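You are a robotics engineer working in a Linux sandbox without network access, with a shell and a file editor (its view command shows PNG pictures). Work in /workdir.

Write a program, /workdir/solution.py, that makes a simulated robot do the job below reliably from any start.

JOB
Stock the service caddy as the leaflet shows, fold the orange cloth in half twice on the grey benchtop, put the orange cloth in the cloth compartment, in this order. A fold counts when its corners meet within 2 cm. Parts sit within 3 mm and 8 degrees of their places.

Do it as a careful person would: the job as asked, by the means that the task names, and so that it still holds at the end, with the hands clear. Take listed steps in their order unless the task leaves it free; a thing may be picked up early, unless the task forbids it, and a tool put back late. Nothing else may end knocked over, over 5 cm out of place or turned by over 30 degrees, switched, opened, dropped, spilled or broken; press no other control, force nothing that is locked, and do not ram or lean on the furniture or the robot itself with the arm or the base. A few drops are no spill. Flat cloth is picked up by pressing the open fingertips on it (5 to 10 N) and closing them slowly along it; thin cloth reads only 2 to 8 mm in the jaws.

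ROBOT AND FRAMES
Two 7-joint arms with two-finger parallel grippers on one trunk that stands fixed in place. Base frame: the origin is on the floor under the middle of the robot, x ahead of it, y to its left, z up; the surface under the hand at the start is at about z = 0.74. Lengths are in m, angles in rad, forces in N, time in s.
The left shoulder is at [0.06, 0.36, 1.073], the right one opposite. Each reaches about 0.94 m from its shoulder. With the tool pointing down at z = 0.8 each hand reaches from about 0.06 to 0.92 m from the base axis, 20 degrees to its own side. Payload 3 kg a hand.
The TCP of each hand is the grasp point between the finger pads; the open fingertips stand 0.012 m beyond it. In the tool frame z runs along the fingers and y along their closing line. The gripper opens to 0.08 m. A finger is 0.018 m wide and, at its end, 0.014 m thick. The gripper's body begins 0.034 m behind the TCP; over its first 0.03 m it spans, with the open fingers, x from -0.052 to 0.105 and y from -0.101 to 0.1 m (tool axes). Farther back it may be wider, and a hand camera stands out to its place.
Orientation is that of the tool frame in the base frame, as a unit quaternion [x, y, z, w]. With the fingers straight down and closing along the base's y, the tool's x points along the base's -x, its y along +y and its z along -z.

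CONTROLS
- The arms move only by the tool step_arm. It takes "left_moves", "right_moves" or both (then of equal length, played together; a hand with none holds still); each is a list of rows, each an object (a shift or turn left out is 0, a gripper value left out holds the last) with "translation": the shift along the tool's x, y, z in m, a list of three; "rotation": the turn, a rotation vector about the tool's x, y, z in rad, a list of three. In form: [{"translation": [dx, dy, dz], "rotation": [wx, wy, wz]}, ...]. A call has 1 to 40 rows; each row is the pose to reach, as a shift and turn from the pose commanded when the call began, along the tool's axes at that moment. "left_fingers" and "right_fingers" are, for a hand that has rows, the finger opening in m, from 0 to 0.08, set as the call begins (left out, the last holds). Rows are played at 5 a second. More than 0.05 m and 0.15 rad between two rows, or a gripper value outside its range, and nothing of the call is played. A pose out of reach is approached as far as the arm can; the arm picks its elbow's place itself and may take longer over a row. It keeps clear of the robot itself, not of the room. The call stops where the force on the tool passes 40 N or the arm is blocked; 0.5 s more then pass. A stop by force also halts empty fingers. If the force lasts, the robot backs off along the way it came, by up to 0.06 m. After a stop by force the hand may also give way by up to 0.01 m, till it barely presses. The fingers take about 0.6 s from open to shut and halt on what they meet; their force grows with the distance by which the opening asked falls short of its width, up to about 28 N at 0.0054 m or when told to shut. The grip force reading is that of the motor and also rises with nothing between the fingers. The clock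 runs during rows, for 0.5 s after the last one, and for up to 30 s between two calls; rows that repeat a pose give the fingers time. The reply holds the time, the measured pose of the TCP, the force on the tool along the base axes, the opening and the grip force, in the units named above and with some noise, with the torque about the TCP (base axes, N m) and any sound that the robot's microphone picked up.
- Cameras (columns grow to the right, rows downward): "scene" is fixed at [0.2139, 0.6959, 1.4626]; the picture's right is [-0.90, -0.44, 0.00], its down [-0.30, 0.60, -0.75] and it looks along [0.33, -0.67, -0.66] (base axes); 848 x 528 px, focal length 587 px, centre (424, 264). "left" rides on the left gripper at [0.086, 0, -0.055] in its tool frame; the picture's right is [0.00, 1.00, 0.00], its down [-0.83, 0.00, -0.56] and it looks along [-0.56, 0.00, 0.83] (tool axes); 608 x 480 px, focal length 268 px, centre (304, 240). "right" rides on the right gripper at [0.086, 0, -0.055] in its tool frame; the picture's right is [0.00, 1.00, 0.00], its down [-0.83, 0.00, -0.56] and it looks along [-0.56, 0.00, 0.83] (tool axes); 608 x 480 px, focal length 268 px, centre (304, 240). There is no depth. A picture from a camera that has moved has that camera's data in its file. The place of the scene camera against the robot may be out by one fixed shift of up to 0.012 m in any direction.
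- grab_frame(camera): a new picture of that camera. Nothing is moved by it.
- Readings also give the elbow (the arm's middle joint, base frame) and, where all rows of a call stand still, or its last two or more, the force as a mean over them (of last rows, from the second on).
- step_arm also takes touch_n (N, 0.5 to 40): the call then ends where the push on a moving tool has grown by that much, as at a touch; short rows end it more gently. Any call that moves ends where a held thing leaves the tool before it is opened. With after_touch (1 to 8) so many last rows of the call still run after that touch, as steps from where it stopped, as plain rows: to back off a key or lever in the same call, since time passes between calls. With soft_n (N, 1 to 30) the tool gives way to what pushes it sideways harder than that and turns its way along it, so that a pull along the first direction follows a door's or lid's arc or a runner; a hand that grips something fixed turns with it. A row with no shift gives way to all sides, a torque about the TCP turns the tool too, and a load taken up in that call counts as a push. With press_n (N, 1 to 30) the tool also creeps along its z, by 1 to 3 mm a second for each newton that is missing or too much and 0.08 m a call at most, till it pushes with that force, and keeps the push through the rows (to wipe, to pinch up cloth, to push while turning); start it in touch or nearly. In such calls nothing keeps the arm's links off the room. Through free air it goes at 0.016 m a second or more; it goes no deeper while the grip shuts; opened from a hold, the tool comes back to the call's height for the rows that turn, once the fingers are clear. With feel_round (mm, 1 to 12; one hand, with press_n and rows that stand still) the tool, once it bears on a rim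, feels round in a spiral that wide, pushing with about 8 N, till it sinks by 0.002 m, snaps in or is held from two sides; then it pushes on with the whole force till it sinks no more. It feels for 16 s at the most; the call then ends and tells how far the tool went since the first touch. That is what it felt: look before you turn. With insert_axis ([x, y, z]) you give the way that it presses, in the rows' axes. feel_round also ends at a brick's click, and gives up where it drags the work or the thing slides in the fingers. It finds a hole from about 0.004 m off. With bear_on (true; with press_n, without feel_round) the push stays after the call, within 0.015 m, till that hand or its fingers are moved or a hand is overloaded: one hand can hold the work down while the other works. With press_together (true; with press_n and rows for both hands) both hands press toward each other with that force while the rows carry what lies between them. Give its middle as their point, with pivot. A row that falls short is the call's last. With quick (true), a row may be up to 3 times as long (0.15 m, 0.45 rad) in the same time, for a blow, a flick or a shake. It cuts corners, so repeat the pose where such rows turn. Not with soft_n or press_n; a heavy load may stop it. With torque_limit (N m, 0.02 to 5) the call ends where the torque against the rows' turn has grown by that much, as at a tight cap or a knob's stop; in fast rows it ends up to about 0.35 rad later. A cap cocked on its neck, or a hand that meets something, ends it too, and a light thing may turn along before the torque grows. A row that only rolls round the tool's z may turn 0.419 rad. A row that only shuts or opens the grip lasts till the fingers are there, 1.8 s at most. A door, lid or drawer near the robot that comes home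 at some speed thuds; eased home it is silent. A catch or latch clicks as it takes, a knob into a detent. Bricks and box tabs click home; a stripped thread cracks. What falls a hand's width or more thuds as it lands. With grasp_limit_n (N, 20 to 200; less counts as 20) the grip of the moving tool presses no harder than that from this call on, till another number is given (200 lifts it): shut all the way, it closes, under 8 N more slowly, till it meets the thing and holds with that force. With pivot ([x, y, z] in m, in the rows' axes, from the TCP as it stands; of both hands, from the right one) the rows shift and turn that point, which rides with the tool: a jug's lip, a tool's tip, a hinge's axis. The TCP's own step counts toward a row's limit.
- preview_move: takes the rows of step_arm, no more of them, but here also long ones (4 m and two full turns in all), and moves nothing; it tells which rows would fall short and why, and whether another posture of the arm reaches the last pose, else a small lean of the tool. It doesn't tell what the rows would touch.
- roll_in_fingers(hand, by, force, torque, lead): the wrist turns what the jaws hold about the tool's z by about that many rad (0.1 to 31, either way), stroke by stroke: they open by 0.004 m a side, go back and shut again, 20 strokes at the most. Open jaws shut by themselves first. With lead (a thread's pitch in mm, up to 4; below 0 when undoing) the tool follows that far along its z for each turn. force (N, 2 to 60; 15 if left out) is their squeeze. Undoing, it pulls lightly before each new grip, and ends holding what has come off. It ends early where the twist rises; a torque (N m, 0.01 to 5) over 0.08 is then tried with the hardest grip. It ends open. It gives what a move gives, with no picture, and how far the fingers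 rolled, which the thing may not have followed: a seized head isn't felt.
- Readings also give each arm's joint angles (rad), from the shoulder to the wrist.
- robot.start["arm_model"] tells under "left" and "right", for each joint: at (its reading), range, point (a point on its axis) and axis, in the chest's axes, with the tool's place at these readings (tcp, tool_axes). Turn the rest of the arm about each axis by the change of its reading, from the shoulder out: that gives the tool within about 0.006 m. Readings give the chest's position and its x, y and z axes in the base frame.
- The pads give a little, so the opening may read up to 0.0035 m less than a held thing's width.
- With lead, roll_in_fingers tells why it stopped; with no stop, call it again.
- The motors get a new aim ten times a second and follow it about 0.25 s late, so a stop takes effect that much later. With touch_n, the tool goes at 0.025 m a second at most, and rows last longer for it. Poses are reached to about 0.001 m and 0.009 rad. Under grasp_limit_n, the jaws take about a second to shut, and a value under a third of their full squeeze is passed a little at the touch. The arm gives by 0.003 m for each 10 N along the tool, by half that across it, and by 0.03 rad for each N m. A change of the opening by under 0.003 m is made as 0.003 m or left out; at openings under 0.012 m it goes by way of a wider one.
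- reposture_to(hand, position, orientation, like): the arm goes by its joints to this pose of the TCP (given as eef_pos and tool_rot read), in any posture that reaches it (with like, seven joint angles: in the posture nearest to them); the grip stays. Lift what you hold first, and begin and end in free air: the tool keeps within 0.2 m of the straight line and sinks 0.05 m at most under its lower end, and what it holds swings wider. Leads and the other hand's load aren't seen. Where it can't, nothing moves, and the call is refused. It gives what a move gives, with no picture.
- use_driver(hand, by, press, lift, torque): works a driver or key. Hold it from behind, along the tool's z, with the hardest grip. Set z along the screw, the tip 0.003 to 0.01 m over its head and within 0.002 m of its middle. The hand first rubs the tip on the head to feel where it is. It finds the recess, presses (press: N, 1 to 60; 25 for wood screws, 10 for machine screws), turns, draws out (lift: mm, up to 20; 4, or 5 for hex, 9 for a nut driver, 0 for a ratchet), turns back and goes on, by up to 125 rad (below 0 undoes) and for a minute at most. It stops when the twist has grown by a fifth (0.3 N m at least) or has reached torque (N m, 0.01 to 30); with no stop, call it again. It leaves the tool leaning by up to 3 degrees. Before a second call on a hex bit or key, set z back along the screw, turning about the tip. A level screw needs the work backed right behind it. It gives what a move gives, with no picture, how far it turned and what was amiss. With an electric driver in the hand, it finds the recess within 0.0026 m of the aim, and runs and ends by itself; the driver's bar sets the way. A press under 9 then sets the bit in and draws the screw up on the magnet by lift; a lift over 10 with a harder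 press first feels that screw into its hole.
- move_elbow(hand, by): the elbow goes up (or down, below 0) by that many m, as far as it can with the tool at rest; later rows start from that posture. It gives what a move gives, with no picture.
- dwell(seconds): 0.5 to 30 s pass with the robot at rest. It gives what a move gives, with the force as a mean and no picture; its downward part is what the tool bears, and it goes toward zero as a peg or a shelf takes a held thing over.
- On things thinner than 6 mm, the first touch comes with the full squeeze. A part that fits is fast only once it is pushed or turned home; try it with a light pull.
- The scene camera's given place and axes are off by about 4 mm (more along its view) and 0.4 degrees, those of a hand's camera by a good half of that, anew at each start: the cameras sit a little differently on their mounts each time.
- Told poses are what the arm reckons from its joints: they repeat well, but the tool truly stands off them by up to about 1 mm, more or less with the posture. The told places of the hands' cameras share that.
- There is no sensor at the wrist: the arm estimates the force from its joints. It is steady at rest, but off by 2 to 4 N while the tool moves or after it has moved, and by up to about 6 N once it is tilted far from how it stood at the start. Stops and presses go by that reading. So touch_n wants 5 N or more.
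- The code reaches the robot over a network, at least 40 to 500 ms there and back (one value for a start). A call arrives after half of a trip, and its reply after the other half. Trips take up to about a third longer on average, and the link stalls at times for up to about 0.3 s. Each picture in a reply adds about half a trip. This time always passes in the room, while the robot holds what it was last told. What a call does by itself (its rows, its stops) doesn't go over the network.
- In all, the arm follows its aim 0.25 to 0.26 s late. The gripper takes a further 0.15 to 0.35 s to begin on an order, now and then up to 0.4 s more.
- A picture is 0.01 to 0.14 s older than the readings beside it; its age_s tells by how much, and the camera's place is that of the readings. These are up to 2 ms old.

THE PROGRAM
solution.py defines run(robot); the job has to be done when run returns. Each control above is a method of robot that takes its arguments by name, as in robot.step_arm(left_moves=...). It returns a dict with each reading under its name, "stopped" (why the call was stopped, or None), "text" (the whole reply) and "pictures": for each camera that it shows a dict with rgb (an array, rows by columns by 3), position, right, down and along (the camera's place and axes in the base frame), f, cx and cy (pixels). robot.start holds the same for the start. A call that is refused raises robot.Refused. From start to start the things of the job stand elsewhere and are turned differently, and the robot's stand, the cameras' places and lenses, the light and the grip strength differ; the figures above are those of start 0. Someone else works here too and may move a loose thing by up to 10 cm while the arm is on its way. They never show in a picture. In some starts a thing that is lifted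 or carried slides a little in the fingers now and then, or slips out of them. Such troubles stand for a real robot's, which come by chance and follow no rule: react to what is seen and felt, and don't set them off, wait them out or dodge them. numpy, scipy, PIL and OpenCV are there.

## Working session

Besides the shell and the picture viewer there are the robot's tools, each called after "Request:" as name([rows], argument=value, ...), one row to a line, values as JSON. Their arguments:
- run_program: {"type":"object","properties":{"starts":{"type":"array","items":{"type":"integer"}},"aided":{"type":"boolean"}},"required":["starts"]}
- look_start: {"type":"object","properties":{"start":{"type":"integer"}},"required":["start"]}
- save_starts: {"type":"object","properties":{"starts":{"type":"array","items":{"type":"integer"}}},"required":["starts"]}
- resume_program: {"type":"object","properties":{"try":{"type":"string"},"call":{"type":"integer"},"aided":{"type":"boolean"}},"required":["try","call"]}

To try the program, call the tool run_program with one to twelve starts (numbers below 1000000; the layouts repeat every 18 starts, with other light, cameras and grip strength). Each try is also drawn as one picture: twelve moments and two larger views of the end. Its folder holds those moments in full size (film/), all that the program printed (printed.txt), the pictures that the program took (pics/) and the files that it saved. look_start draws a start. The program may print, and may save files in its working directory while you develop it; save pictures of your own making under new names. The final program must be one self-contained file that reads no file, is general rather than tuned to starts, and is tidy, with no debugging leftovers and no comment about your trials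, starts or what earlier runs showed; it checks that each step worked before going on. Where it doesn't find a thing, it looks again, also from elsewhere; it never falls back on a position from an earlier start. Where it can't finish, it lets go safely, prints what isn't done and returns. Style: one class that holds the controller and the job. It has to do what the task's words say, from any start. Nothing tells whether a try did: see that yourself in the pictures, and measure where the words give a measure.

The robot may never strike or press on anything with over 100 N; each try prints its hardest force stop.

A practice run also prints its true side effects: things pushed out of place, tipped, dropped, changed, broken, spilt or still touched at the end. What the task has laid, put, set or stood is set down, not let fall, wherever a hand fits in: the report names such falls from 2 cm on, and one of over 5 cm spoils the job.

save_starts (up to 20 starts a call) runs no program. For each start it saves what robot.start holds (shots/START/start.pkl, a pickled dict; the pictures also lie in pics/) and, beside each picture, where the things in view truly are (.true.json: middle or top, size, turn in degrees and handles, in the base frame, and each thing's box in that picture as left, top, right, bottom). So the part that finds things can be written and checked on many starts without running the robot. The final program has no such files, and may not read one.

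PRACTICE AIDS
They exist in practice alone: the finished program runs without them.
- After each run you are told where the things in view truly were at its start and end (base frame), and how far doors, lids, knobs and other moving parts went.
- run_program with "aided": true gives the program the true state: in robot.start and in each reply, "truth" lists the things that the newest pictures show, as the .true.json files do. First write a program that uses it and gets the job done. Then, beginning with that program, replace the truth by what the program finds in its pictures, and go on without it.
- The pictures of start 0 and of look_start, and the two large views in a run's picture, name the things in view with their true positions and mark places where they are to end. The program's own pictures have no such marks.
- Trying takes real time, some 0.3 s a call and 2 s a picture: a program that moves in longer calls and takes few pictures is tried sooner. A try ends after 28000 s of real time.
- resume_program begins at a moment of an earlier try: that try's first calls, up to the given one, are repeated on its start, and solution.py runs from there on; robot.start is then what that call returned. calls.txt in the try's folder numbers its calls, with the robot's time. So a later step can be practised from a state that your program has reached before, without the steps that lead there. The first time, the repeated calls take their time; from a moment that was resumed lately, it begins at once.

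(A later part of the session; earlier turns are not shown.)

```bash
cd /workdir; ls; wc -l src/*.py; cat dev/build.sh; cat solution.py
```

```text
dev
pics
runs
shots
solution.py
src
src_047
start0
   107 src/a_head.py
   240 src/b_geom.py
   443 src/c_see.py
   281 src/d_ctrl.py
   482 src/e_parts.py
   526 src/f_cloth.py
    36 src/z_run.py
  2115 total
#!/bin/bash
cat /workdir/src/*.py > /workdir/dev/job.py
grep -v '^ *self\.log(' /workdir/dev/job.py > /workdir/dev/final.py
import sys; sys.path.insert(0,'/workdir/dev')
from full import *
def run(robot):
    job=restore(robot,'080',QC); instrument(job); os.makedirs('cloth',exist_ok=True)
    def go():
        top=pose_at((0.42,0.03,job.table+0.27),-math.pi/2,0.15); leaf=.014
        def pic(): v=job.look('right'); cv2.imwrite(f'cloth/h{job.spy.n:04d}.jpg',np.clip(np.nan_to_num(v.rgb)*150,0,255).astype(np.uint8)[::-1,::-1,::-1]); job.log('#pic',(1e3*OC(job)).round().astype(int).tolist())
        for i,(dx,depth,down) in enumerate(((0,.024,.5),(0,.024,.33),(-.02,.024,.5),(0,.033,.5))):
            side=carry(tool_place(top),[depth-HALF/2,0,FINGERTIP-leaf+HALF*down])+[dx,0,0]
            taking=backed(pose_at(side,math.pi/2,math.pi/2-top[4]),FINGERTIP)
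            before=pose_at(backed(taking,0.1)[:3]+[0,-0.05,0.03],math.pi/2,0.6)
            if i==0: job.follow([{'right':before}],grips={'right':.08}); pic()
            job.follow([{'right':backed(taking,.07)}]); i or pic()
            job.follow([{'right':taking}]*2,.015); i or pic()
            job.grip({'right':0}); job.log('#w',dx,depth,down,job.opening('right'),job.reading['stopped']); i>1 or pic()
            job.grip({'right':.08}); job.follow([{'right':backed(taking,.07)}])
        pic()
    guard(job,go)
```

```bash
cd /workdir; cat src/f_cloth.py
```

```text
    # ------------------------------------------------------------ handling the cloth

    def free_top(self):
        """The corners (near right, far left) of the benchtop between its edges, the leaflet and the caddy."""
        foot = carry(self.leaflet, lattice([0], [-LEAFLET_WIDTH / 2, LEAFLET_WIDTH / 2], [0]))[:, 0].mean()
        right = carry(self.caddy, rectangle(CADDY_SIZE))[:, 1].max()
        near, left, _ = carry(self.bench, [-BENCH_SIZE[0] / 2, BENCH_SIZE[1] / 2, 0])
        return np.array([near, right]), np.array([min(foot, near + 0.42), left])

    def over(self, spot, height=0.0):
        """The TCP's place when the fingertips are this high over a spot of the bench."""
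        return np.r_[spot[:2], self.table + FINGERTIP + height]

    def aloof(self, poses):
        """Poses above these, from which the hands come to them and to which they withdraw."""
        aside = 0.08 * (len(poses) - 1)
        return kept_apart({hand: pose_at(self.over(pose[:2] + [0, SIDE[hand] * aside], 0.16), pose[3])
                           for hand, pose in poses.items()})

    def passable(self, stops, margin=0.005):
        """Whether the hands can go through these poses without coming near the room or each other."""
        for a, b in zip(stops, stops[1:]):
            count = max(steps_between(a[hand], b[hand], 0.03, 0.25) for hand in a)
            tracks = {hand: np.linspace(a[hand], b[hand], count + 1)[1:] for hand in a}
            if any(self.clearance(hand, track, PINCH, "cloth", True) < margin for hand, track in tracks.items()):
                return False
            if len(a) > 1 and any(arms_gap(dict(zip(tracks, poses))) < 0.02 for poses in zip(*tracks.values())):
                return False
        return True

    def follow(self, stops, step=0.04, **options):
        """Take the hands through a list of poses by hand. True if they arrive."""
        return (self.move({hand: [stop[hand] for stop in stops] for hand in stops[0]}, step, **options)
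                and all(self.near(hand, pose, 0.008) for hand, pose in stops[-1].items()))

    def outline(self, views, height=0.002):
        """The outline of the orange patch that the views show at a height over the bench; None if there is none."""
        parts = [carry(self.places[thing.name], thing.points) for thing in PARTS if thing.name in self.stocked]
        self.cloth_views = [without(view, parts) for view in views]
        low, high = self.free_top()
        axes = [np.arange(a, b, 0.001) for a, b in zip(low - [0.02, 0.24], high + [0.1, 0.06])]
        spots = lattice(*axes, [self.table + height])
        shown = np.fmin.reduce([sample(likeness(view, "orange"), pixels(view, spots)) for view in self.cloth_views])
        return traced(shown.reshape(len(axes[0]), -1) > 0.5, spots[0, :2], 0.001)

    def unwind(self, hand):
        """Bring an arm whose shoulder has wound up back to the posture it began in."""
        first = np.array(self.robot.start[hand + "_joint angles"])
        for _ in range(2):
            joints = np.array(self.reading[hand + "_joint angles"])
            if (np.abs(joints - first)[:3] < (1.1, 0.6, 1.1)).all():
                return
            try:
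                self.reading = self.robot.reposture_to(hand=hand, position=self.reading[hand + "_eef_pos"],
                                                       orientation=self.reading[hand + "_tool_rot"], like=first.tolist())
            except self.robot.Refused:
                self.raise_elbow(hand)
            self.log("unwound", hand, joints, self.reading[hand + "_joint angles"], self.pose(hand), self.reading["stopped"])

    def overview(self):
        """Pictures of the free benchtop from both hands."""
        low, high = self.free_top()
        goals = {hand: viewing(np.r_[(low + high) / 2 + [0, SIDE[hand] * 0.16], self.table], 0.36, 0, -0.25) for hand in HANDS}
        risen = {hand: shifted(self.pose(hand), UP * max(0, self.table + 0.17 - self.pose(hand)[2])) for hand in HANDS}
        self.follow([risen, goals], grips={hand: PINCH for hand in HANDS})
        for hand in HANDS:
            if self.pose(hand)[2] > self.table + 0.2:
                self.unwind(hand)
        return [self.look(hand) for hand in HANDS]

    def see_compartment(self):
        """Look down on the caddy. Returns the outline of the cloth there; None if it is not there."""
        middle = carry(self.caddy, np.r_[COMPARTMENT_MIDDLE, 0])
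        poses = [at_ease("right", viewing(middle, distance, 0, -0.45)) for distance in (0.26, 0.3, 0.35)]
        view = self.view_from("right", poses)
        if view is None:
            return None
        self.find_sockets(view)
        return self.outline([view], 0.012)

    def see_cloth(self):
        """The outline of the cloth, wherever it lies; None if it is not to be seen."""
        ring = self.outline(self.overview())
        return self.see_compartment() if ring is None else ring

    def pinch_options(self, hand, spot, yaw):
        """The ways to pinch at a spot that the room allows, the best first: upright and with this yaw."""
        reach, found = spot - SHOULDER[hand][:2], []
        for turn, pitch in itertools.product(np.arange(-8, 8) * math.pi / 8, (0, 0.2, 0.4, 0.55, -0.2, -0.35)):
            pose = tool_pose(hand, tool_place(pose_at(self.over(spot), yaw + turn, pitch)))
            twist = SIDE[hand] * (pose[3] - 0.6 * heading(reach)) + 0.4
            tips = carry(tool_place(pose), np.vstack(fingers(PINCH, np.zeros((1, 3)))))
            if (abs(twist) < 1.9 and self.edge_distance(tips).min() > 0
                    and self.clearance(hand, [pose, shifted(pose, UP * 0.03)], PINCH, "cloth") > 0.008):
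                cost = abs(wrap(turn, 0, math.pi)) + 2 * abs(pitch) + 0.3 * abs(twist) + 3 * np.linalg.norm(reach)
                found.append(Bag(hand=hand, pose=pose, cost=cost, balls=hand_balls(hand, pose)))
        return sorted(found, key=lambda option: option.cost)

    def pinch_poses(self, holds):
        """The best poses, by hand, to pinch the cloth at one or two spots; None if there are none."""
        choices = []
        for hands in itertools.permutations(HANDS, len(holds)):
            if sum(SIDE[hand] * spot[1] for hand, (spot, _) in zip(hands, holds)) > -0.04 or len(holds) == 1:
                choices += itertools.product(*[self.pinch_options(hand, *hold) for hand, hold in zip(hands, holds)])
        choices = (choice for choice in sorted(choices, key=lambda options: sum(option.cost for option in options))
                   if len(choice) == 1 or gap_between(choice[0].balls, choice[1].balls) > ELBOW_ROOM)
        for choice in itertools.islice(choices, 8):
            poses = {option.hand: option.pose for option in choice}
            if self.passable([{hand: self.pose(hand) for hand in poses}, self.aloof(poses), lifted(poses, 0.03)]):
                return poses
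        return None

    def pinch(self, poses):
        """Pinch the cloth up with these hands. If one of them misses it, all let go."""
        for hand in set(HANDS) - set(poses):
            self.park(hand)
        taken = self.follow([self.aloof(poses), lifted(poses, 0.03)], grips={hand: PINCH for hand in poses})
        for hand, pose in poses.items():
            taken = taken and (self.gather(hand, pose, PINCH) or self.gather(hand, pose, PINCH + 0.014))
        if not taken:
            self.release(list(poses))
        return taken

    def holds_cloth(self, hand):
        return 0.0005 < self.opening(hand) < 0.015

    def gather(self, hand, pose, opening):
        """Press the open fingertips on the cloth and close them along it. True if they hold it well."""
        if abs(self.opening(hand) - opening) > 0.005:
            self.move({hand: [shifted(pose, UP * 0.03)]}, 0.015)
            self.grip({hand: opening}, 4)
        self.move({hand: [shifted(pose, UP * 0.003)]}, 0.005, touch_n=10)
        self.grip({hand: opening}, 3, press_n=CLOTH_PRESS)
        self.grip({hand: 0}, 2, press_n=CLOTH_PRESS)
        if self.reading["stopped"]:
            self.grip({hand: 0})
        return self.holds_cloth(hand) and self.opening(hand) > 0.001

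    def release(self, hands, opening=PINCH):
        """Open the fingers, high enough for their tips to clear the bench, and withdraw them."""
        poses = {hand: self.pose(hand) for hand in hands}
        sunk = {hand: self.table + 0.002 - carry(tool_place(pose), np.vstack(fingers(opening, PAD)))[:, 2].min()
                for hand, pose in poses.items()}
        self.move({hand: [shifted(pose, UP * max(0, sunk[hand]))] * 4 for hand, pose in poses.items()},
                  grips={hand: opening for hand in hands})
        low = max(pose[2] for pose in poses.values()) < self.table + 0.12
        self.follow([lifted(poses, 0.025), lifted(poses, 0.05)] + ([self.aloof(poses)] if low else []))

    def lead(self, stops, step=0.025):
        """Take the cloth through a list of poses by hand. True if all these hands arrive with it."""
        return self.follow(stops, step) and all(self.holds_cloth(hand) for hand in stops[0])

    def keep_hold(self):
        """After a mishap, hang the cloth high from the hand that holds it best. Returns that hand, or None."""
        holder = max(filter(self.holds_cloth, HANDS), key=self.opening, default=None)
        for hand in HANDS:
            if hand != holder and self.opening(hand) < 0.015:
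                self.release([hand])
        if holder is not None:
            self.park(OTHER[holder])
            pose = self.pose(holder)
            high = at_ease(holder, pose_at(self.over(pose, 0.41), pose[3]))
            self.follow([{holder: shifted(pose, UP * min(0.1, high[2] - pose[2]))}, {holder: high}], 0.025)
        return holder

    def hang(self, hands, bulk, spot, length, yaw=None, slack=0.03):
        """Peel the held cloth off the bench from over its bulk, till it hangs free over the spot."""
        start = {hand: self.pose(hand) for hand in hands}
        middle = np.mean([pose[:2] for pose in start.values()], axis=0)
        turn = wrap(math.pi / 2 - heading(start["left"] - start["right"])) if len(hands) > 1 else 0.0
        bulk = np.clip(bulk, *[corner + inset for corner, inset in zip(self.free_top(), (0.1, -0.1))])
        course = np.array([np.r_[middle, 0.02, 0], np.r_[(middle + bulk) / 2, 0.3 * length, 0.2],
                           np.r_[(middle + 3 * bulk) / 4, 0.6 * length, 0.5],
                           np.r_[(bulk + spot) / 2, 0.9 * length, 0.8], np.r_[spot, length, 1]])
        stops = [lifted(start, 0.02)]
        for x, y, height, share in subdivided(course, 3):
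            poses = {}
            for hand, pose in start.items():
                goal = SIDE[hand] * np.clip(SIDE[hand] * (pose[3] + turn), -2.0, 0.9) if yaw is None else yaw
                offset = carry(place((x, y, 0), share * turn), np.r_[(pose[:2] - middle) * (1 - slack * share), 0])
                poses[hand] = pose_at(self.over(offset, height), pose[3] + share * (goal - pose[3]),
                                      *pose[4:] * max(0, 1 - 3 * share))
            stops.append(kept_apart(poses))
        return self.lead(stops + stops[-1:] * 6)

    def trail(self, hand, start, way, course):
        """Take the cloth by one hand from a spot this way through a course of (distance, height), and let it go."""
        yaw = -SIDE[hand] * 0.6
        laid = self.lead([{hand: at_ease(hand, pose_at(self.over(start + distance * np.array(way), height), yaw))}
                          for distance, height in course], 0.02)
        self.release([hand])
        return laid

    def take_cloth(self, plans):
        """Pinch the cloth as the first of these plans that the room allows has it. Returns that plan, or None."""
        for plan in plans:
            poses = self.pinch_poses(plan.holds)
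            if poses is not None:
                plan.hands = list(poses)
                self.log("PLAN", plan)
                return plan if self.pinch(poses) else None
        return None

    def tip_plans(self, ring, way=(0, 0), inset=0.023):
        """Single spots to pinch: first the tips that are sharp, stick out and lie this way."""
        def merit(tip):
            out = ring[tip[0]] - ring.mean(0)
            return 3 * np.linalg.norm(out) + 5 * out @ way - 0.5 * max(0.0, tip[1] - 1.6) + 0.1 * self.chance.normal()

        indices = [index for index, _ in sorted(tips_of(ring), key=merit, reverse=True)] + list(range(0, len(ring), 30))
        return [Bag(kind="tip", holds=[tip_hold(ring, index, inset)]) for index in indices]

    def shift_cloth(self):
        """Lift the cloth off whatever it may hide, and heap it up on the freest spot of the bench."""
        ring = self.see_cloth()
        plan = None if ring is None else self.take_cloth(self.tip_plans(ring))
        if plan is None:
            return False
        (hand,), bulk, (low, high) = plan.hands, ring.mean(0), self.free_top()
        spots = block(np.r_[low + 0.13, self.table + 0.02], np.r_[high - [0.1, 0.13], self.table + 0.02], 0.01)
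        spot = spots[np.argmax(np.minimum(self.room(spots), np.linalg.norm(spots[:, :2] - bulk, axis=1) - 0.09))]
        if self.hang([hand], bulk, bulk, 0.395, -SIDE[hand] * 0.6) or self.keep_hold():
            start = self.pose(hand)[:2]
            self.trail(hand, start, spot[:2] - start, ((0, 0.45), (1, 0.45), (1, 0.25), (1, 0.05)))
        self.mishap, self.refuted = True, []
        return True

    # ------------------------------------------------------------ opening the cloth

    def opening_plans(self, ring, done):
        """The ways to get on with the cloth after the steps done, the best first.

        Hung from a tip, the cloth trails a corner. Hung taut between two hands and combed, it
        trails a corner or a whole hem. Once it lies flat from a hem to its middle, it can be folded.
        """
        last, plans = done[-1], []
        openness = signed_area(ring) / CLOTH_SIDE**2
        if last in ("stocking", "mishap") and openness < 0.45:
            return self.tip_plans(ring, self.chance.normal(size=2))
        if last in ("second fold", "stowing"):
            return self.tip_plans(ring, (-1, -1), 0.045)
        hem, (low, high) = near_hem(ring), self.free_top()
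        flat = min(0.235, high[0] - low[0] - 0.08) - 0.025 * max(0, done[-3:].count("hem") - 1)
        holds = middle_holds(ring, hem, flat) if hem.neat and openness > 0.6 else None
        if holds is not None:
            plans.append(Bag(kind="middle", hem=hem, holds=holds))
        if hem.whole and last not in HANDS and done[-3:] != ["hem"] * 3:
            holds = hem_holds(hem, 0.034 if openness < 0.55 else HEM_INSET)
            inward = hem.along * max(0, 0.014 - self.edge_distance(np.r_[holds[0][0], 0]))
            plans.append(Bag(kind="hem", hem=hem, holds=[(holds[0][0] + inward, holds[0][1]), holds[1]]))
        patience = 2 if openness < 0.5 else 5
        if any(step not in ("pair", "hem") for step in done[-patience:]) and done[-3:] != ["hem"] * 3:
< truncated lines 254-265 >
...ng_spot(hand), (0, -SIDE[hand]), ((0, 0.395),) + DRAW_OUT)

    def abreast(self, middle, width, course):
        """Poses for the hands side by side, through a course of (distance from the near edge, height)."""
        edge = self.free_top()[0][0]
        yaws = {hand: self.pose(hand)[3] for hand in HANDS}
        return [kept_apart({hand: pose_at(self.over((edge + distance, middle + SIDE[hand] * width / 2), height), yaws[hand])
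                            for hand in HANDS}) for distance, height in course]

    def lay_out(self, bulk, widest):
        """Hang the cloth taut between the hands, comb it over the bench's near edge and lay it down."""
        low, high = self.free_top()
        middle = np.clip(0, low[1] + 0.28, high[1] - 0.24)
        if not self.hang(HANDS, bulk, np.array([low[0] + HANGING[0], middle]), HANGING[1]):
            return False
        taut = not self.follow(self.abreast(middle, widest, [HANGING]), 0.005, touch_n=7)
        width = self.pose("left")[1] - self.pose("right")[1] - 0.01 * taut
        self.log("#s%.0f" % (1e3 * width))
        if not all(self.holds_cloth(hand) for hand in HANDS):
            return False
        for end in np.arange(0.3, 0.15, -0.01):
            level = end - 0.08 if width > CLOTH_SIDE + 0.02 else np.clip(end, 0.2, 0.22)
            laying = self.abreast(middle, width, ((level, 0.12), (min(level + 0.05, end), 0.06), (end, 0.008)))
            if self.passable(laying, 0.015):
                break
        if not self.lead(self.abreast(middle, width, (HANGING,) + COMB) + laying):
            return False
        self.release(HANDS)
        return True

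    def open_cloth(self, ring, done):
        """Work the cloth open by one step, or fold it if it lies flat. Returns the name of that step."""
        plan, bulk = self.take_cloth(self.opening_plans(ring, done)), ring.mean(0)
        if plan is None:
            return "mishap"
        spots, hand = np.array([spot for spot, _ in plan.holds]), plan.hands[0]
        if plan.kind == "middle":
            return "first fold" if self.fold_once(spots.mean(0)) else "mishap"
        if plan.kind == "tip":
            hung = self.hang([hand], bulk, self.hanging_spot(hand), 0.395, -SIDE[hand] * 0.6)
            return hand if hung and self.draw_out(hand) else "mishap"
        widest = math.dist(*spots) + CLOTH_SIDE - plan.hem.width if plan.kind == "hem" else 0.38
        return plan.kind if self.lay_out(bulk, widest) else "mishap"

    # ------------------------------------------------------------ folding and stowing the cloth

    def fold_once(self, bulk):
        """Lift the cloth by its middle, comb its halves together and lay them down by the bench's left edge."""
        low, high = self.free_top()
        middle = high[1] + JUT - CLOTH_SIDE / 2
        if not (self.hang(HANDS, bulk, np.array([low[0] + COMB_DOUBLED[0][0], middle]), COMB_DOUBLED[0][1], slack=0.01)
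                and self.lead(self.abreast(middle, CLOTH_SIDE - 2 * HEM_INSET - 0.004, COMB_DOUBLED), 0.02)):
            return False
        self.release(HANDS)
        return True

    def crosswise(self, start, way, course):
        """Poses for the left hand's fingertips from a spot this way through a course of (distance, height, roll)."""
        return [{"left": backed(pose_at(np.r_[start + distance * way, self.table + height], heading(square_to(way)), 0, roll),
                                FINGERTIP)} for distance, height, roll in course]

    def clamp(self, corners, share=0.5):
        """Clamp all layers of the folded cloth where it stands over the bench's left edge, with the left hand level.

        share is how far along its left side. Returns the spot of the bench's edge, the way into the cloth
        and the length that is clamped; None if it fails.
        """
        end, way = corners[0] + share * (corners[1] - corners[0]), unit(corners[2] - corners[1])
        jut = -self.edge_distance(np.r_[end, 0])
        self.log("#jut %.0f" % (1e3 * jut))
        if not 0.002 < jut - CLAMP_GAP < 0.034:
            return None
        edge, level = end + jut * way, -math.pi / 2
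        approach = self.crosswise(edge, way, ((-0.1, 0.22, -0.8), (-0.065, 0.032, level), (-0.045, 0, level)))
        self.park("right")
        if self.follow(approach, grips={"left": 0.07}):
            for gap in (CLAMP_GAP, CLAMP_GAP + 0.003):
                if not self.follow(self.crosswise(edge, way, [(-gap, 0, level)] * 2), 0.01, touch_n=12):
                    break
                self.grip({"left": 0})
                self.log("#w%.1f" % (1e3 * self.opening("left")))
                if self.holds_cloth("left") and not self.reading["stopped"]:
                    return Bag(end=end, edge=edge, way=way, leaf=jut - gap)
                self.grip({"left": 0.07})
        self.follow(approach[::-1])
        return None

    def clamped_length(self, view):
        """How far the cloth reaches in between the left hand's fingers, as the view shows it beside them."""
        spots = carry(self.tool("left"), lattice([-0.02, -0.016, 0.016, 0.02], [0], FINGERTIP - np.arange(0.0005, 0.04, 0.001)))
        return 0.04 * np.mean(sample(likeness(view, "orange"), pixels(view, spots)) > 0.5)

    def fold_again(self, corners):
        """Draw the oblong's left half off the bench and turn it over onto the right half. True if it was let go there."""
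        hold = self.clamp(corners, 0.58)
        if hold is None or not self.lead(self.crosswise(hold.edge, hold.way, DRAG), 0.015):
            return False
        watching = viewing(np.r_[hold.edge + 0.02 * hold.way, self.table], 0.29, math.pi / 2, 0.2)
        self.travel("right", at_ease("right", watching), 0.08)
        distance, height, roll = DRAG[-1]
        missing = 0.025
        for _ in range(4):
            distance -= missing
            if not self.lead(self.crosswise(hold.edge, hold.way, [(distance, height, roll)] * 2), 0.01):
                return False
            view = self.look("right")
            ring = self.outline([view])
            if ring is None:
                return False
            near, far = [corner_of(ring, (x, -1)).tip for x in (-0.7, 0.7)]
            missing = min(0.03, self.edge_distance(np.r_[(near + far) / 2, 0]) + JUT - HALF - 0.002)
            self.log("#j%.0f L%.0f" % (1e3 * (JUT - missing), 1e3 * self.clamped_length(view)))
            if missing < 0.005:
                break
        self.park("right")
        way = square_to(unit(near - far))
        target = near + math.dist(hold.end, corners[1]) * square_to(way) - (self.clamped_length(view) - OVERSHOOT) * way
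        if not self.lead(self.crosswise(hold.edge, hold.way, [(-0.03, 0.125, -0.4)]) + self.crosswise(target, way, TURN_OVER), 0.02):
            return False
        self.grip({"left": 0.05}, 4)
        pose = self.pose("left")
        self.move({"left": [backed(pose, 0.03), shifted(backed(pose, 0.05), UP * 0.08)]}, 0.02)
        return True

    def hand_over(self, hold):
        """Hang the clamped square from the left hand, and take it by its side with the right. True if that holds it."""
        low, high = self.free_top()
        top = pose_at((max(0.42, low[0] + 0.13), min(0.03, high[1] - 0.2), self.table + 0.27), -math.pi / 2, 0.15)
        if not self.lead(self.crosswise(hold.edge, hold.way, PEEL) + [{"left": top}] * 2, 0.02):
            return False
        side = carry(tool_place(top), [CLAMP_DEPTH - HALF / 2, 0, FINGERTIP - hold.leaf + HALF / 2])
        taking = backed(pose_at(side, math.pi / 2, math.pi / 2 - top[4]), FINGERTIP)
        before = pose_at(backed(taking, 0.1)[:3] + [0, -0.05, 0.03], math.pi / 2, 0.6)
        if not (self.follow([{"right": before}, {"right": backed(taking, 0.07)}], grips={"right": 0.08})
                and self.follow([{"right": taking}] * 2, 0.015)):
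            return False
        self.grip({"right": 0})
        self.log("#w%.1f" % (1e3 * self.opening("right")))
        if not self.holds_cloth("right"):
            return False
        self.grip({"left": 0.05}, 4)
        self.follow([{"left": shifted(top, UP * 0.04)}, {"left": shifted(top, [0, 0.2, 0.08])}])
        return self.lead([{"right": pose_at(taking[:3], math.pi / 2)}] * 3)

    def stow(self, corners):
        """Trail the square over the caddy's wall into the compartment. True if it was let go there."""
        self.see_compartment()
        hold = self.clamp(corners)
        if hold is None or not self.hand_over(hold):
            return False
        poses = [pose_at(self.over(carry(self.caddy, np.r_[np.add(COMPARTMENT_MIDDLE, (0, distance)), 0]), height),
                         heading(self.caddy[:2, 0]), 0, roll) for distance, height, roll in STOW]
        if not self.lead([{"right": at_ease("right", pose)} for pose in poses], 0.02):
            return False
        self.release(["right"], 0.03)
        return True

    def pat(self, tip, inward):
        """Press down the loose corner of the square with the shut right hand."""
        above, behind, on, sunk = [at_ease("right", pose_at(self.over(tip + inset * inward, height), 0.6))
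                                   for inset, height in ((0.03, 0.07), (0.028, 0.028), (0.018, 0.016), (0.018, 0.002))]
        self.park("left")
        if self.travel("right", above, 0.0):
            self.move({"right": [behind, on]}, 0.01)
            self.move({"right": [sunk]}, 0.004, touch_n=6)
            self.grip({"right": 0}, 3, press_n=5)
            self.move({"right": [shifted(on, UP * 0.05)]}, 0.01)
        self.grip({"right": PINCH}, 3)

    def smoothed(self, see, corner):
        """The outline that see() gives once the square's loose corner has been patted down."""
        ring = see()
        square = None if ring is None else oblong_of(ring, HALF)
        if square is None:
            return ring
        self.pat(square.corners[corner], (square.corners[corner - 2] - square.corners[corner]) / HALF)
        return see()

    def folded_once(self, ring, lenience):
        """The corners of the cloth if it lies smooth and its halves meet; else None."""
        oblong = oblong_of(ring, CLOTH_SIDE)
        if oblong is None:
            return None
        rough = roughness(self.cloth_views[0], oblong.corners, self.table + 0.003, np.array([0.037, 0.012, 0.012, 0.012]))
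        faults = np.abs(np.r_[oblong.excess[::2] / 0.007, oblong.lack[2] / 0.009, oblong.slant / 0.0065, rough / 0.065])
        self.log("#q", faults.round(1).tolist())
        return oblong.corners if faults.max() < lenience else None

    def tolerance(self):
        """The share of the usual faults that a square may have: more once the job has taken very long."""
        return 1 + max(0.0, self.reading["t"] / PATIENCE - 1) / 2

    def corner_gap(self, corners, index, floor):
        """How far apart the cloth's own corners lie at this corner of the square, by views from its side.

        The lowest of them is often hidden: it is taken to lie on the floor, under the lowest that shows.
        """
        around, side = np.r_[corners[index], floor + 0.01], heading(square_to(corners[index - 2] - corners[index]))
        views = self.cloth_views[:1]
        for turn, pitch in GLANCES:
            poses = [at_ease("right", viewing(around, distance, side + turn, pitch)) for distance in (0.17, 0.21, 0.25, 0.3)]
            views += filter(None, [self.view_from("right", poses)])
            self.log("OBLIQUE", turn, len(views))
        eyes, sights = [view.camera[:3, 3] for view in views], [tip_sights(view, around) for view in views]
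        gaps = [diameter(rays) * math.dist(eye, around) for eye, rays in zip(eyes, sights)]
        tips = tip_places(eyes, sights) if len(views) > 2 else []
        if len(tips):
            gaps.append(diameter(np.vstack([tips, np.r_[tips[0, :2], floor + 0.001]])))
        self.log("#g", (1e3 * np.array(gaps)).round().astype(int).tolist())
        self.log("tips", (1e3 * (np.reshape(tips, (-1, 3)) - around + UP * 0.01)).round().astype(int).tolist())
        return max(gaps)

    def folded_twice(self, ring, corner, floor, droop=0.0):
        """The corners of the cloth if it lies as a neat square, with its own corners together at this one; else None.

        droop is how much shorter it may look for hanging over the bench's left edge.
        """
        square = None if ring is None else oblong_of(ring, HALF)
        if square is None:
            return None
        rough = roughness(self.cloth_views[0], square.corners, floor + 0.005, np.full(4, 0.012))
        excess = square.excess - np.clip(square.excess, [0, -droop, 0, -droop], 0)
        faults = np.abs(np.r_[excess / 0.011, square.lack[corner] / 0.011, rough / 0.26])
        self.log("#q", faults.round(1).tolist())
        if faults.max() > self.tolerance():
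            return None
        self.gap = self.corner_gap(square.corners, corner, floor)
        return square.corners if self.gap < CORNER_GAP * self.tolerance() else None

    def stowed(self):
        """Whether the cloth lies folded inside its compartment."""
        ring = self.smoothed(self.see_compartment, 1)
        if self.folded_twice(ring, 1, self.table + CADDY_FLOOR) is None:
            return False
        local = carry(np.linalg.inv(self.caddy), np.c_[ring, np.full(len(ring), self.table)])
        return np.abs(local[:, :2] - COMPARTMENT_MIDDLE).max() < COMPARTMENT_SIZE / 2 + 0.002

    def pack_cloth(self, done=None):
        """Fold the cloth twice and stow it. Where a step has not come out right, the folding begins anew."""
        bench, share = refine(self.overview(), self.bench, bench_outline, (0.003, 0.003, 0, 0, 0, 0.005), (4, 2, 1.5), True)
        if share > 0.5:
            self.bench = bench
        done = done or ["stocking"]
        while self.reading["t"] < 2.5 * PATIENCE:
            ring = self.smoothed(self.see_cloth, 2) if done[-1] == "second fold" else self.see_cloth()
            if ring is None:
                raise RuntimeError("the cloth is not to be seen")
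            tries = list(itertools.takewhile(lambda step: step != "second fold", done[::-1])).count("first fold")
            oblong = self.folded_once(ring, 1 + 0.08 * max(0, tries - 2)) if done[-1] == "first fold" else None
            square = self.folded_twice(ring, 2, self.table, 0.014) if done[-1] == "second fold" else None
            if oblong is not None:
                done.append("second fold" if self.fold_again(oblong) else "mishap")
            elif square is not None:
                done.append("stowing")
                if self.stow(square) and self.stowed():
                    return
            else:
                done.append(self.open_cloth(ring, done))
            holder = self.keep_hold()
            if holder is not None:
                done.append(holder if self.draw_out(holder) else "mishap")
        raise RuntimeError("the cloth could not be folded and stowed")
```

```bash
cd /workdir; sed -n 250,270p src/f_cloth.py; cat src/a_head.py src/z_run.py
```

```text
            inward = hem.along * max(0, 0.014 - self.edge_distance(np.r_[holds[0][0], 0]))
            plans.append(Bag(kind="hem", hem=hem, holds=[(holds[0][0] + inward, holds[0][1]), holds[1]]))
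        patience = 2 if openness < 0.5 else 5
        if any(step not in ("pair", "hem") for step in done[-patience:]) and done[-3:] != ["hem"] * 3:
            plans += [Bag(kind="pair", holds=[tip_hold(ring, index) for index in pair])
                      for pair in tip_pairs(ring, (0, SIDE[last] / 10) if last in HANDS else (-1, 0))[:8]]
        return plans + self.tip_plans(ring)

    def hanging_spot(self, hand):
        """Where the cloth hangs from this hand before it is drawn across the bench."""
        low, high = self.free_top()
        return np.array([max(0.42, low[0] + 0.15), high[1] - 0.04 if hand == "left" else low[1] + 0.05])

    def draw_out(self, hand):
        """Lay the cloth that hangs from one hand across the bench: its lowest corner trails."""
        return self.trail(hand, self.hanging_spot(hand), (0, -SIDE[hand]), ((0, 0.395),) + DRAW_OUT)

    def abreast(self, middle, width, course):
        """Poses for the hands side by side, through a course of (distance from the near edge, height)."""
        edge = self.free_top()[0][0]
        yaws = {hand: self.pose(hand)[3] for hand in HANDS}
"""Stock the service caddy, fold the orange cloth twice and lay it into the cloth compartment.

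A tool pose is (x, y, z, yaw, pitch, roll) in the base frame. With all angles 0 the fingers
point down and close along y, and the hand camera is on the robot's side. A positive pitch
leans the fingertips away from the camera. The place of a thing is a 4 x 4 matrix.
"""
import contextlib
import itertools
import math
import re
from types import SimpleNamespace as Bag

import cv2
import numpy as np
from scipy.ndimage import gaussian_filter1d, minimum_filter1d
from scipy.optimize import least_squares
from scipy.spatial.distance import cdist
from scipy.spatial.transform import Rotation

HANDS = ("left", "right")
OTHER = {"left": "right", "right": "left"}
SIDE = {"left": 1.0, "right": -1.0}
SHOULDER = {"left": np.array([0.06, 0.36, 1.073]), "right": np.array([0.06, -0.36, 1.073])}
UP = np.array([0.0, 0.0, 1.0])
FINGERTIP = 0.012
ELBOW_ROOM = 0.03  # the least gap between the two arms
RIGHTING = 0.44  # the pitch at which a fallen part is taken, so that a quarter turn stands it up

BENCH_HEIGHT = 0.74
BENCH_SIZE = (0.58, 0.835)
WALL = 0.303  # from the middle of the bench
LEAFLET_WIDTH, LEAFLET_DEPTH = 0.42, 0.193
LEAFLET_FOOT, LEAFLET_TOP = (0.0, 0.003), (0.153, 0.265)  # (depth, height) of the sheet's edges
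CADDY_SIZE = (0.316, 0.2, 0.024)
CADDY_FLOOR, SOCKET_RIM, SOCKET_WALL = 0.004, 0.0205, 0.0036
COMPARTMENT_MIDDLE, COMPARTMENT_SIZE = (-0.059, 0.0), 0.19
CLOTH_SIDE = 0.291
HALF = 0.144  # its width when it is folded
HEM_INSET = 0.013  # how far from its edges the cloth is pinched
PINCH = 0.04  # the opening with which the fingertips are set on it
CLOTH_PRESS = 6.5
JUT = 0.024  # how far the folded cloth is to stand over the bench's left edge, to be clamped there
CLAMP_GAP = 0.0065  # between that edge and the fingertips that clamp it
CLAMP_DEPTH = 0.024  # how deep the hanging square is clamped
OVERSHOOT = 0.005  # by which the upper half of the second fold creeps back
CORNER_GAP = 0.0195  # the most that its corners may be seen apart
PATIENCE = 4000  # the time after which a less neat square will do
GLANCES = ((-0.65, 0.35), (-0.2, 0.45), (0.25, 0.35), (0.7, 0.45))  # turn and pitch of the looks along a corner
# The fingertips' courses as (distance, height), some with the hand's lean as a third number.
DRAW_OUT = ((0.055, 0.36), (0.13, 0.32), (0.3, 0.17), (0.43, 0.03), (0.46, 0.006))  # from where a tip hangs
HANGING = (0.15, 0.32)  # this and the next two from the bench's near edge
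COMB = ((-0.025, 0.32), (-0.025, 0.23), (0.01, 0.185), (0.05, 0.14), (0.1, 0.12))
COMB_DOUBLED = ((0.1, 0.18), (-0.025, 0.18), (-0.025, 0.1), (0, 0.08), (0.04, 0.06), (0.1, 0.05), (0.16, 0.04),
                (0.19, 0.025), (0.2, 0.008))
DRAG = ((-0.012, 0.03, -1.3), (-0.04, 0.075, -0.9), (-0.07, 0.1, -0.6))  # this and the next from its left edge
PEEL = ((-0.004, 0.03, -1.3), (0.016, 0.07, -0.8), (0.056, 0.12, -0.3), (0.076, 0.17, 0))
TURN_OVER = ((-0.11, 0.115, -0.1), (-0.06, 0.07, 0.1), (-0.03, 0.04, 0.2), (-0.01, 0.022, 0.3),
             (-0.01, 0.022, 0.3))  # from the place where the clamped end is to lie
STOW = ((0.26, 0.16, 0), (0.24, 0.1, 0.1), (0.15, 0.07, 0.2), (0.06, 0.055, 0.3), (0.02, 0.034, 0.4),
        (-0.005, 0.022, 0.45), (-0.047, 0.02, 0.45))  # from the middle of the compartment

LID = 0.010  # tubes and pots have a darker lid; boxes have their label in the upper half
LABEL_FREE = 0.55  # the share of a part's picture that its label leaves to its colour at the least
# Hue (degrees), its tolerance and the least saturation, with the benchtop taken as grey.
COLOURS = {
    "red": (2, 9, 0.40), "brown": (20, 8, 0.28), "orange": (35, 12, 0.42), "yellow": (46.5, 6, 0.45),
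    "green": (138, 30, 0.22), "blue": (220, 18, 0.35), "purple": (265, 18, 0.26),
}


def solid(colour, size, bottom, top, bevel=0.0007):
    """An upright prism with blunt edges: a cylinder for one size (diameter), a box for two."""
    def ring(inset):
        if len(size) == 1:
            turn = np.linspace(0, 2 * math.pi, 24, endpoint=False)
            return np.c_[np.cos(turn), np.sin(turn)] * (size[0] / 2 - inset)
        return np.array([[1, 1], [-1, 1], [-1, -1], [1, -1]]) * (np.array(size) / 2 - inset - bevel / 2)

    levels = ((bevel, bottom), (0, bottom + bevel), (0, top - bevel), (bevel, top))
    points = np.vstack([np.c_[ring(inset), np.full(len(ring(0)), z)] for inset, z in levels])
    return Bag(colour=colour, round=len(size) == 1, size=np.resize(size, 2), ring=ring(0),
               bottom=bottom, top=top, points=points)


def part(name, socket, hold, *solids):
    """A part, its socket's place in the caddy and the height at which it is held."""
    body, key = solids[0], next(s for s in solids if s.colour != "white")
    return Bag(name=name, socket=socket, hold=hold, solids=solids, body=body, key=key, round=body.round,
               bottle=body.round and len(solids) > 1, size=body.size,
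               height=solids[-1].top, points=np.vstack([s.points for s in solids]))


# The leaflet's steps, in their order.
PARTS = (
    part("white cleaner bottle", (0.128, 0.0702), 0.050,
         solid("white", [0.028], 0, 0.0613), solid("red", [0.0156], 0.0613, 0.072)),
    part("black battery pack", (0.128, 0.0234), 0.048,
         solid("black", [0.016, 0.030], 0, 0.056), solid("white", [0.007, 0.011], 0.056, 0.0593)),
    part("green screw tube", (0.128, -0.0234), 0.046, solid("green", [0.0218], 0, 0.058)),
    part("brown oil bottle", (0.128, -0.0702), 0.043,
         solid("brown", [0.025], 0, 0.0495), solid("white", [0.0124], 0.0495, 0.060)),
    part("yellow grease pot", (0.066, 0.0702), 0.036, solid("yellow", [0.0309], 0, 0.040)),
    part("purple fuse box", (0.066, 0.0234), 0.037, solid("purple", [0.018, 0.024], 0, 0.040)),
    part("blue servo tester", (0.066, -0.0234), 0.041,
         solid("blue", [0.017, 0.032], 0, 0.046), solid("black", [0.0097], 0.046, 0.0544)),
    part("red horn box", (0.066, -0.0702), 0.037, solid("red", [0.024, 0.028], 0, 0.042)),
)

    # ------------------------------------------------------------ the job

    def put_down(self, hand):
        """Lower what the hand holds onto the free benchtop, and let go of it."""
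        low, high = self.free_top()
        pose = self.pose(hand)
        above = pose_at(np.r_[np.clip(pose[:2], low + 0.08, high - 0.12), max(pose[2], self.table + 0.17)], *pose[3:])
        self.move({hand: [np.r_[pose[:2], above[2:]], above]}, 0.02)
        self.move({hand: [np.r_[self.over(above, 0.004), above[3:]]]}, 0.005, touch_n=8)
        self.grip({hand: min(0.08, self.opening(hand) + 0.02)})
        self.held[hand] = None
        self.move({hand: [above]}, 0.02)

    def run(self):
        undone = [f"stock the {thing.name}" for thing in PARTS] + ["fold the cloth twice and put it in its compartment"]
        try:
            self.survey()
            self.scan()
            for thing in PARTS:
                self.stock(thing)
                undone.pop(0)
            self.pack_cloth()
            print("The caddy is stocked and the folded cloth lies in its compartment.")
        except Exception as reason:
            print(f"Stopped: {reason}. Not done: {'; '.join(undone)}.")
        if self.bench is not None:
            for hand in HANDS:
                if self.still_held(hand) or self.holds_cloth(hand):
                    self.put_down(hand)
            for hand in HANDS:
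                self.park(hand)


def run(robot):
    CaddyJob(robot).run()
```

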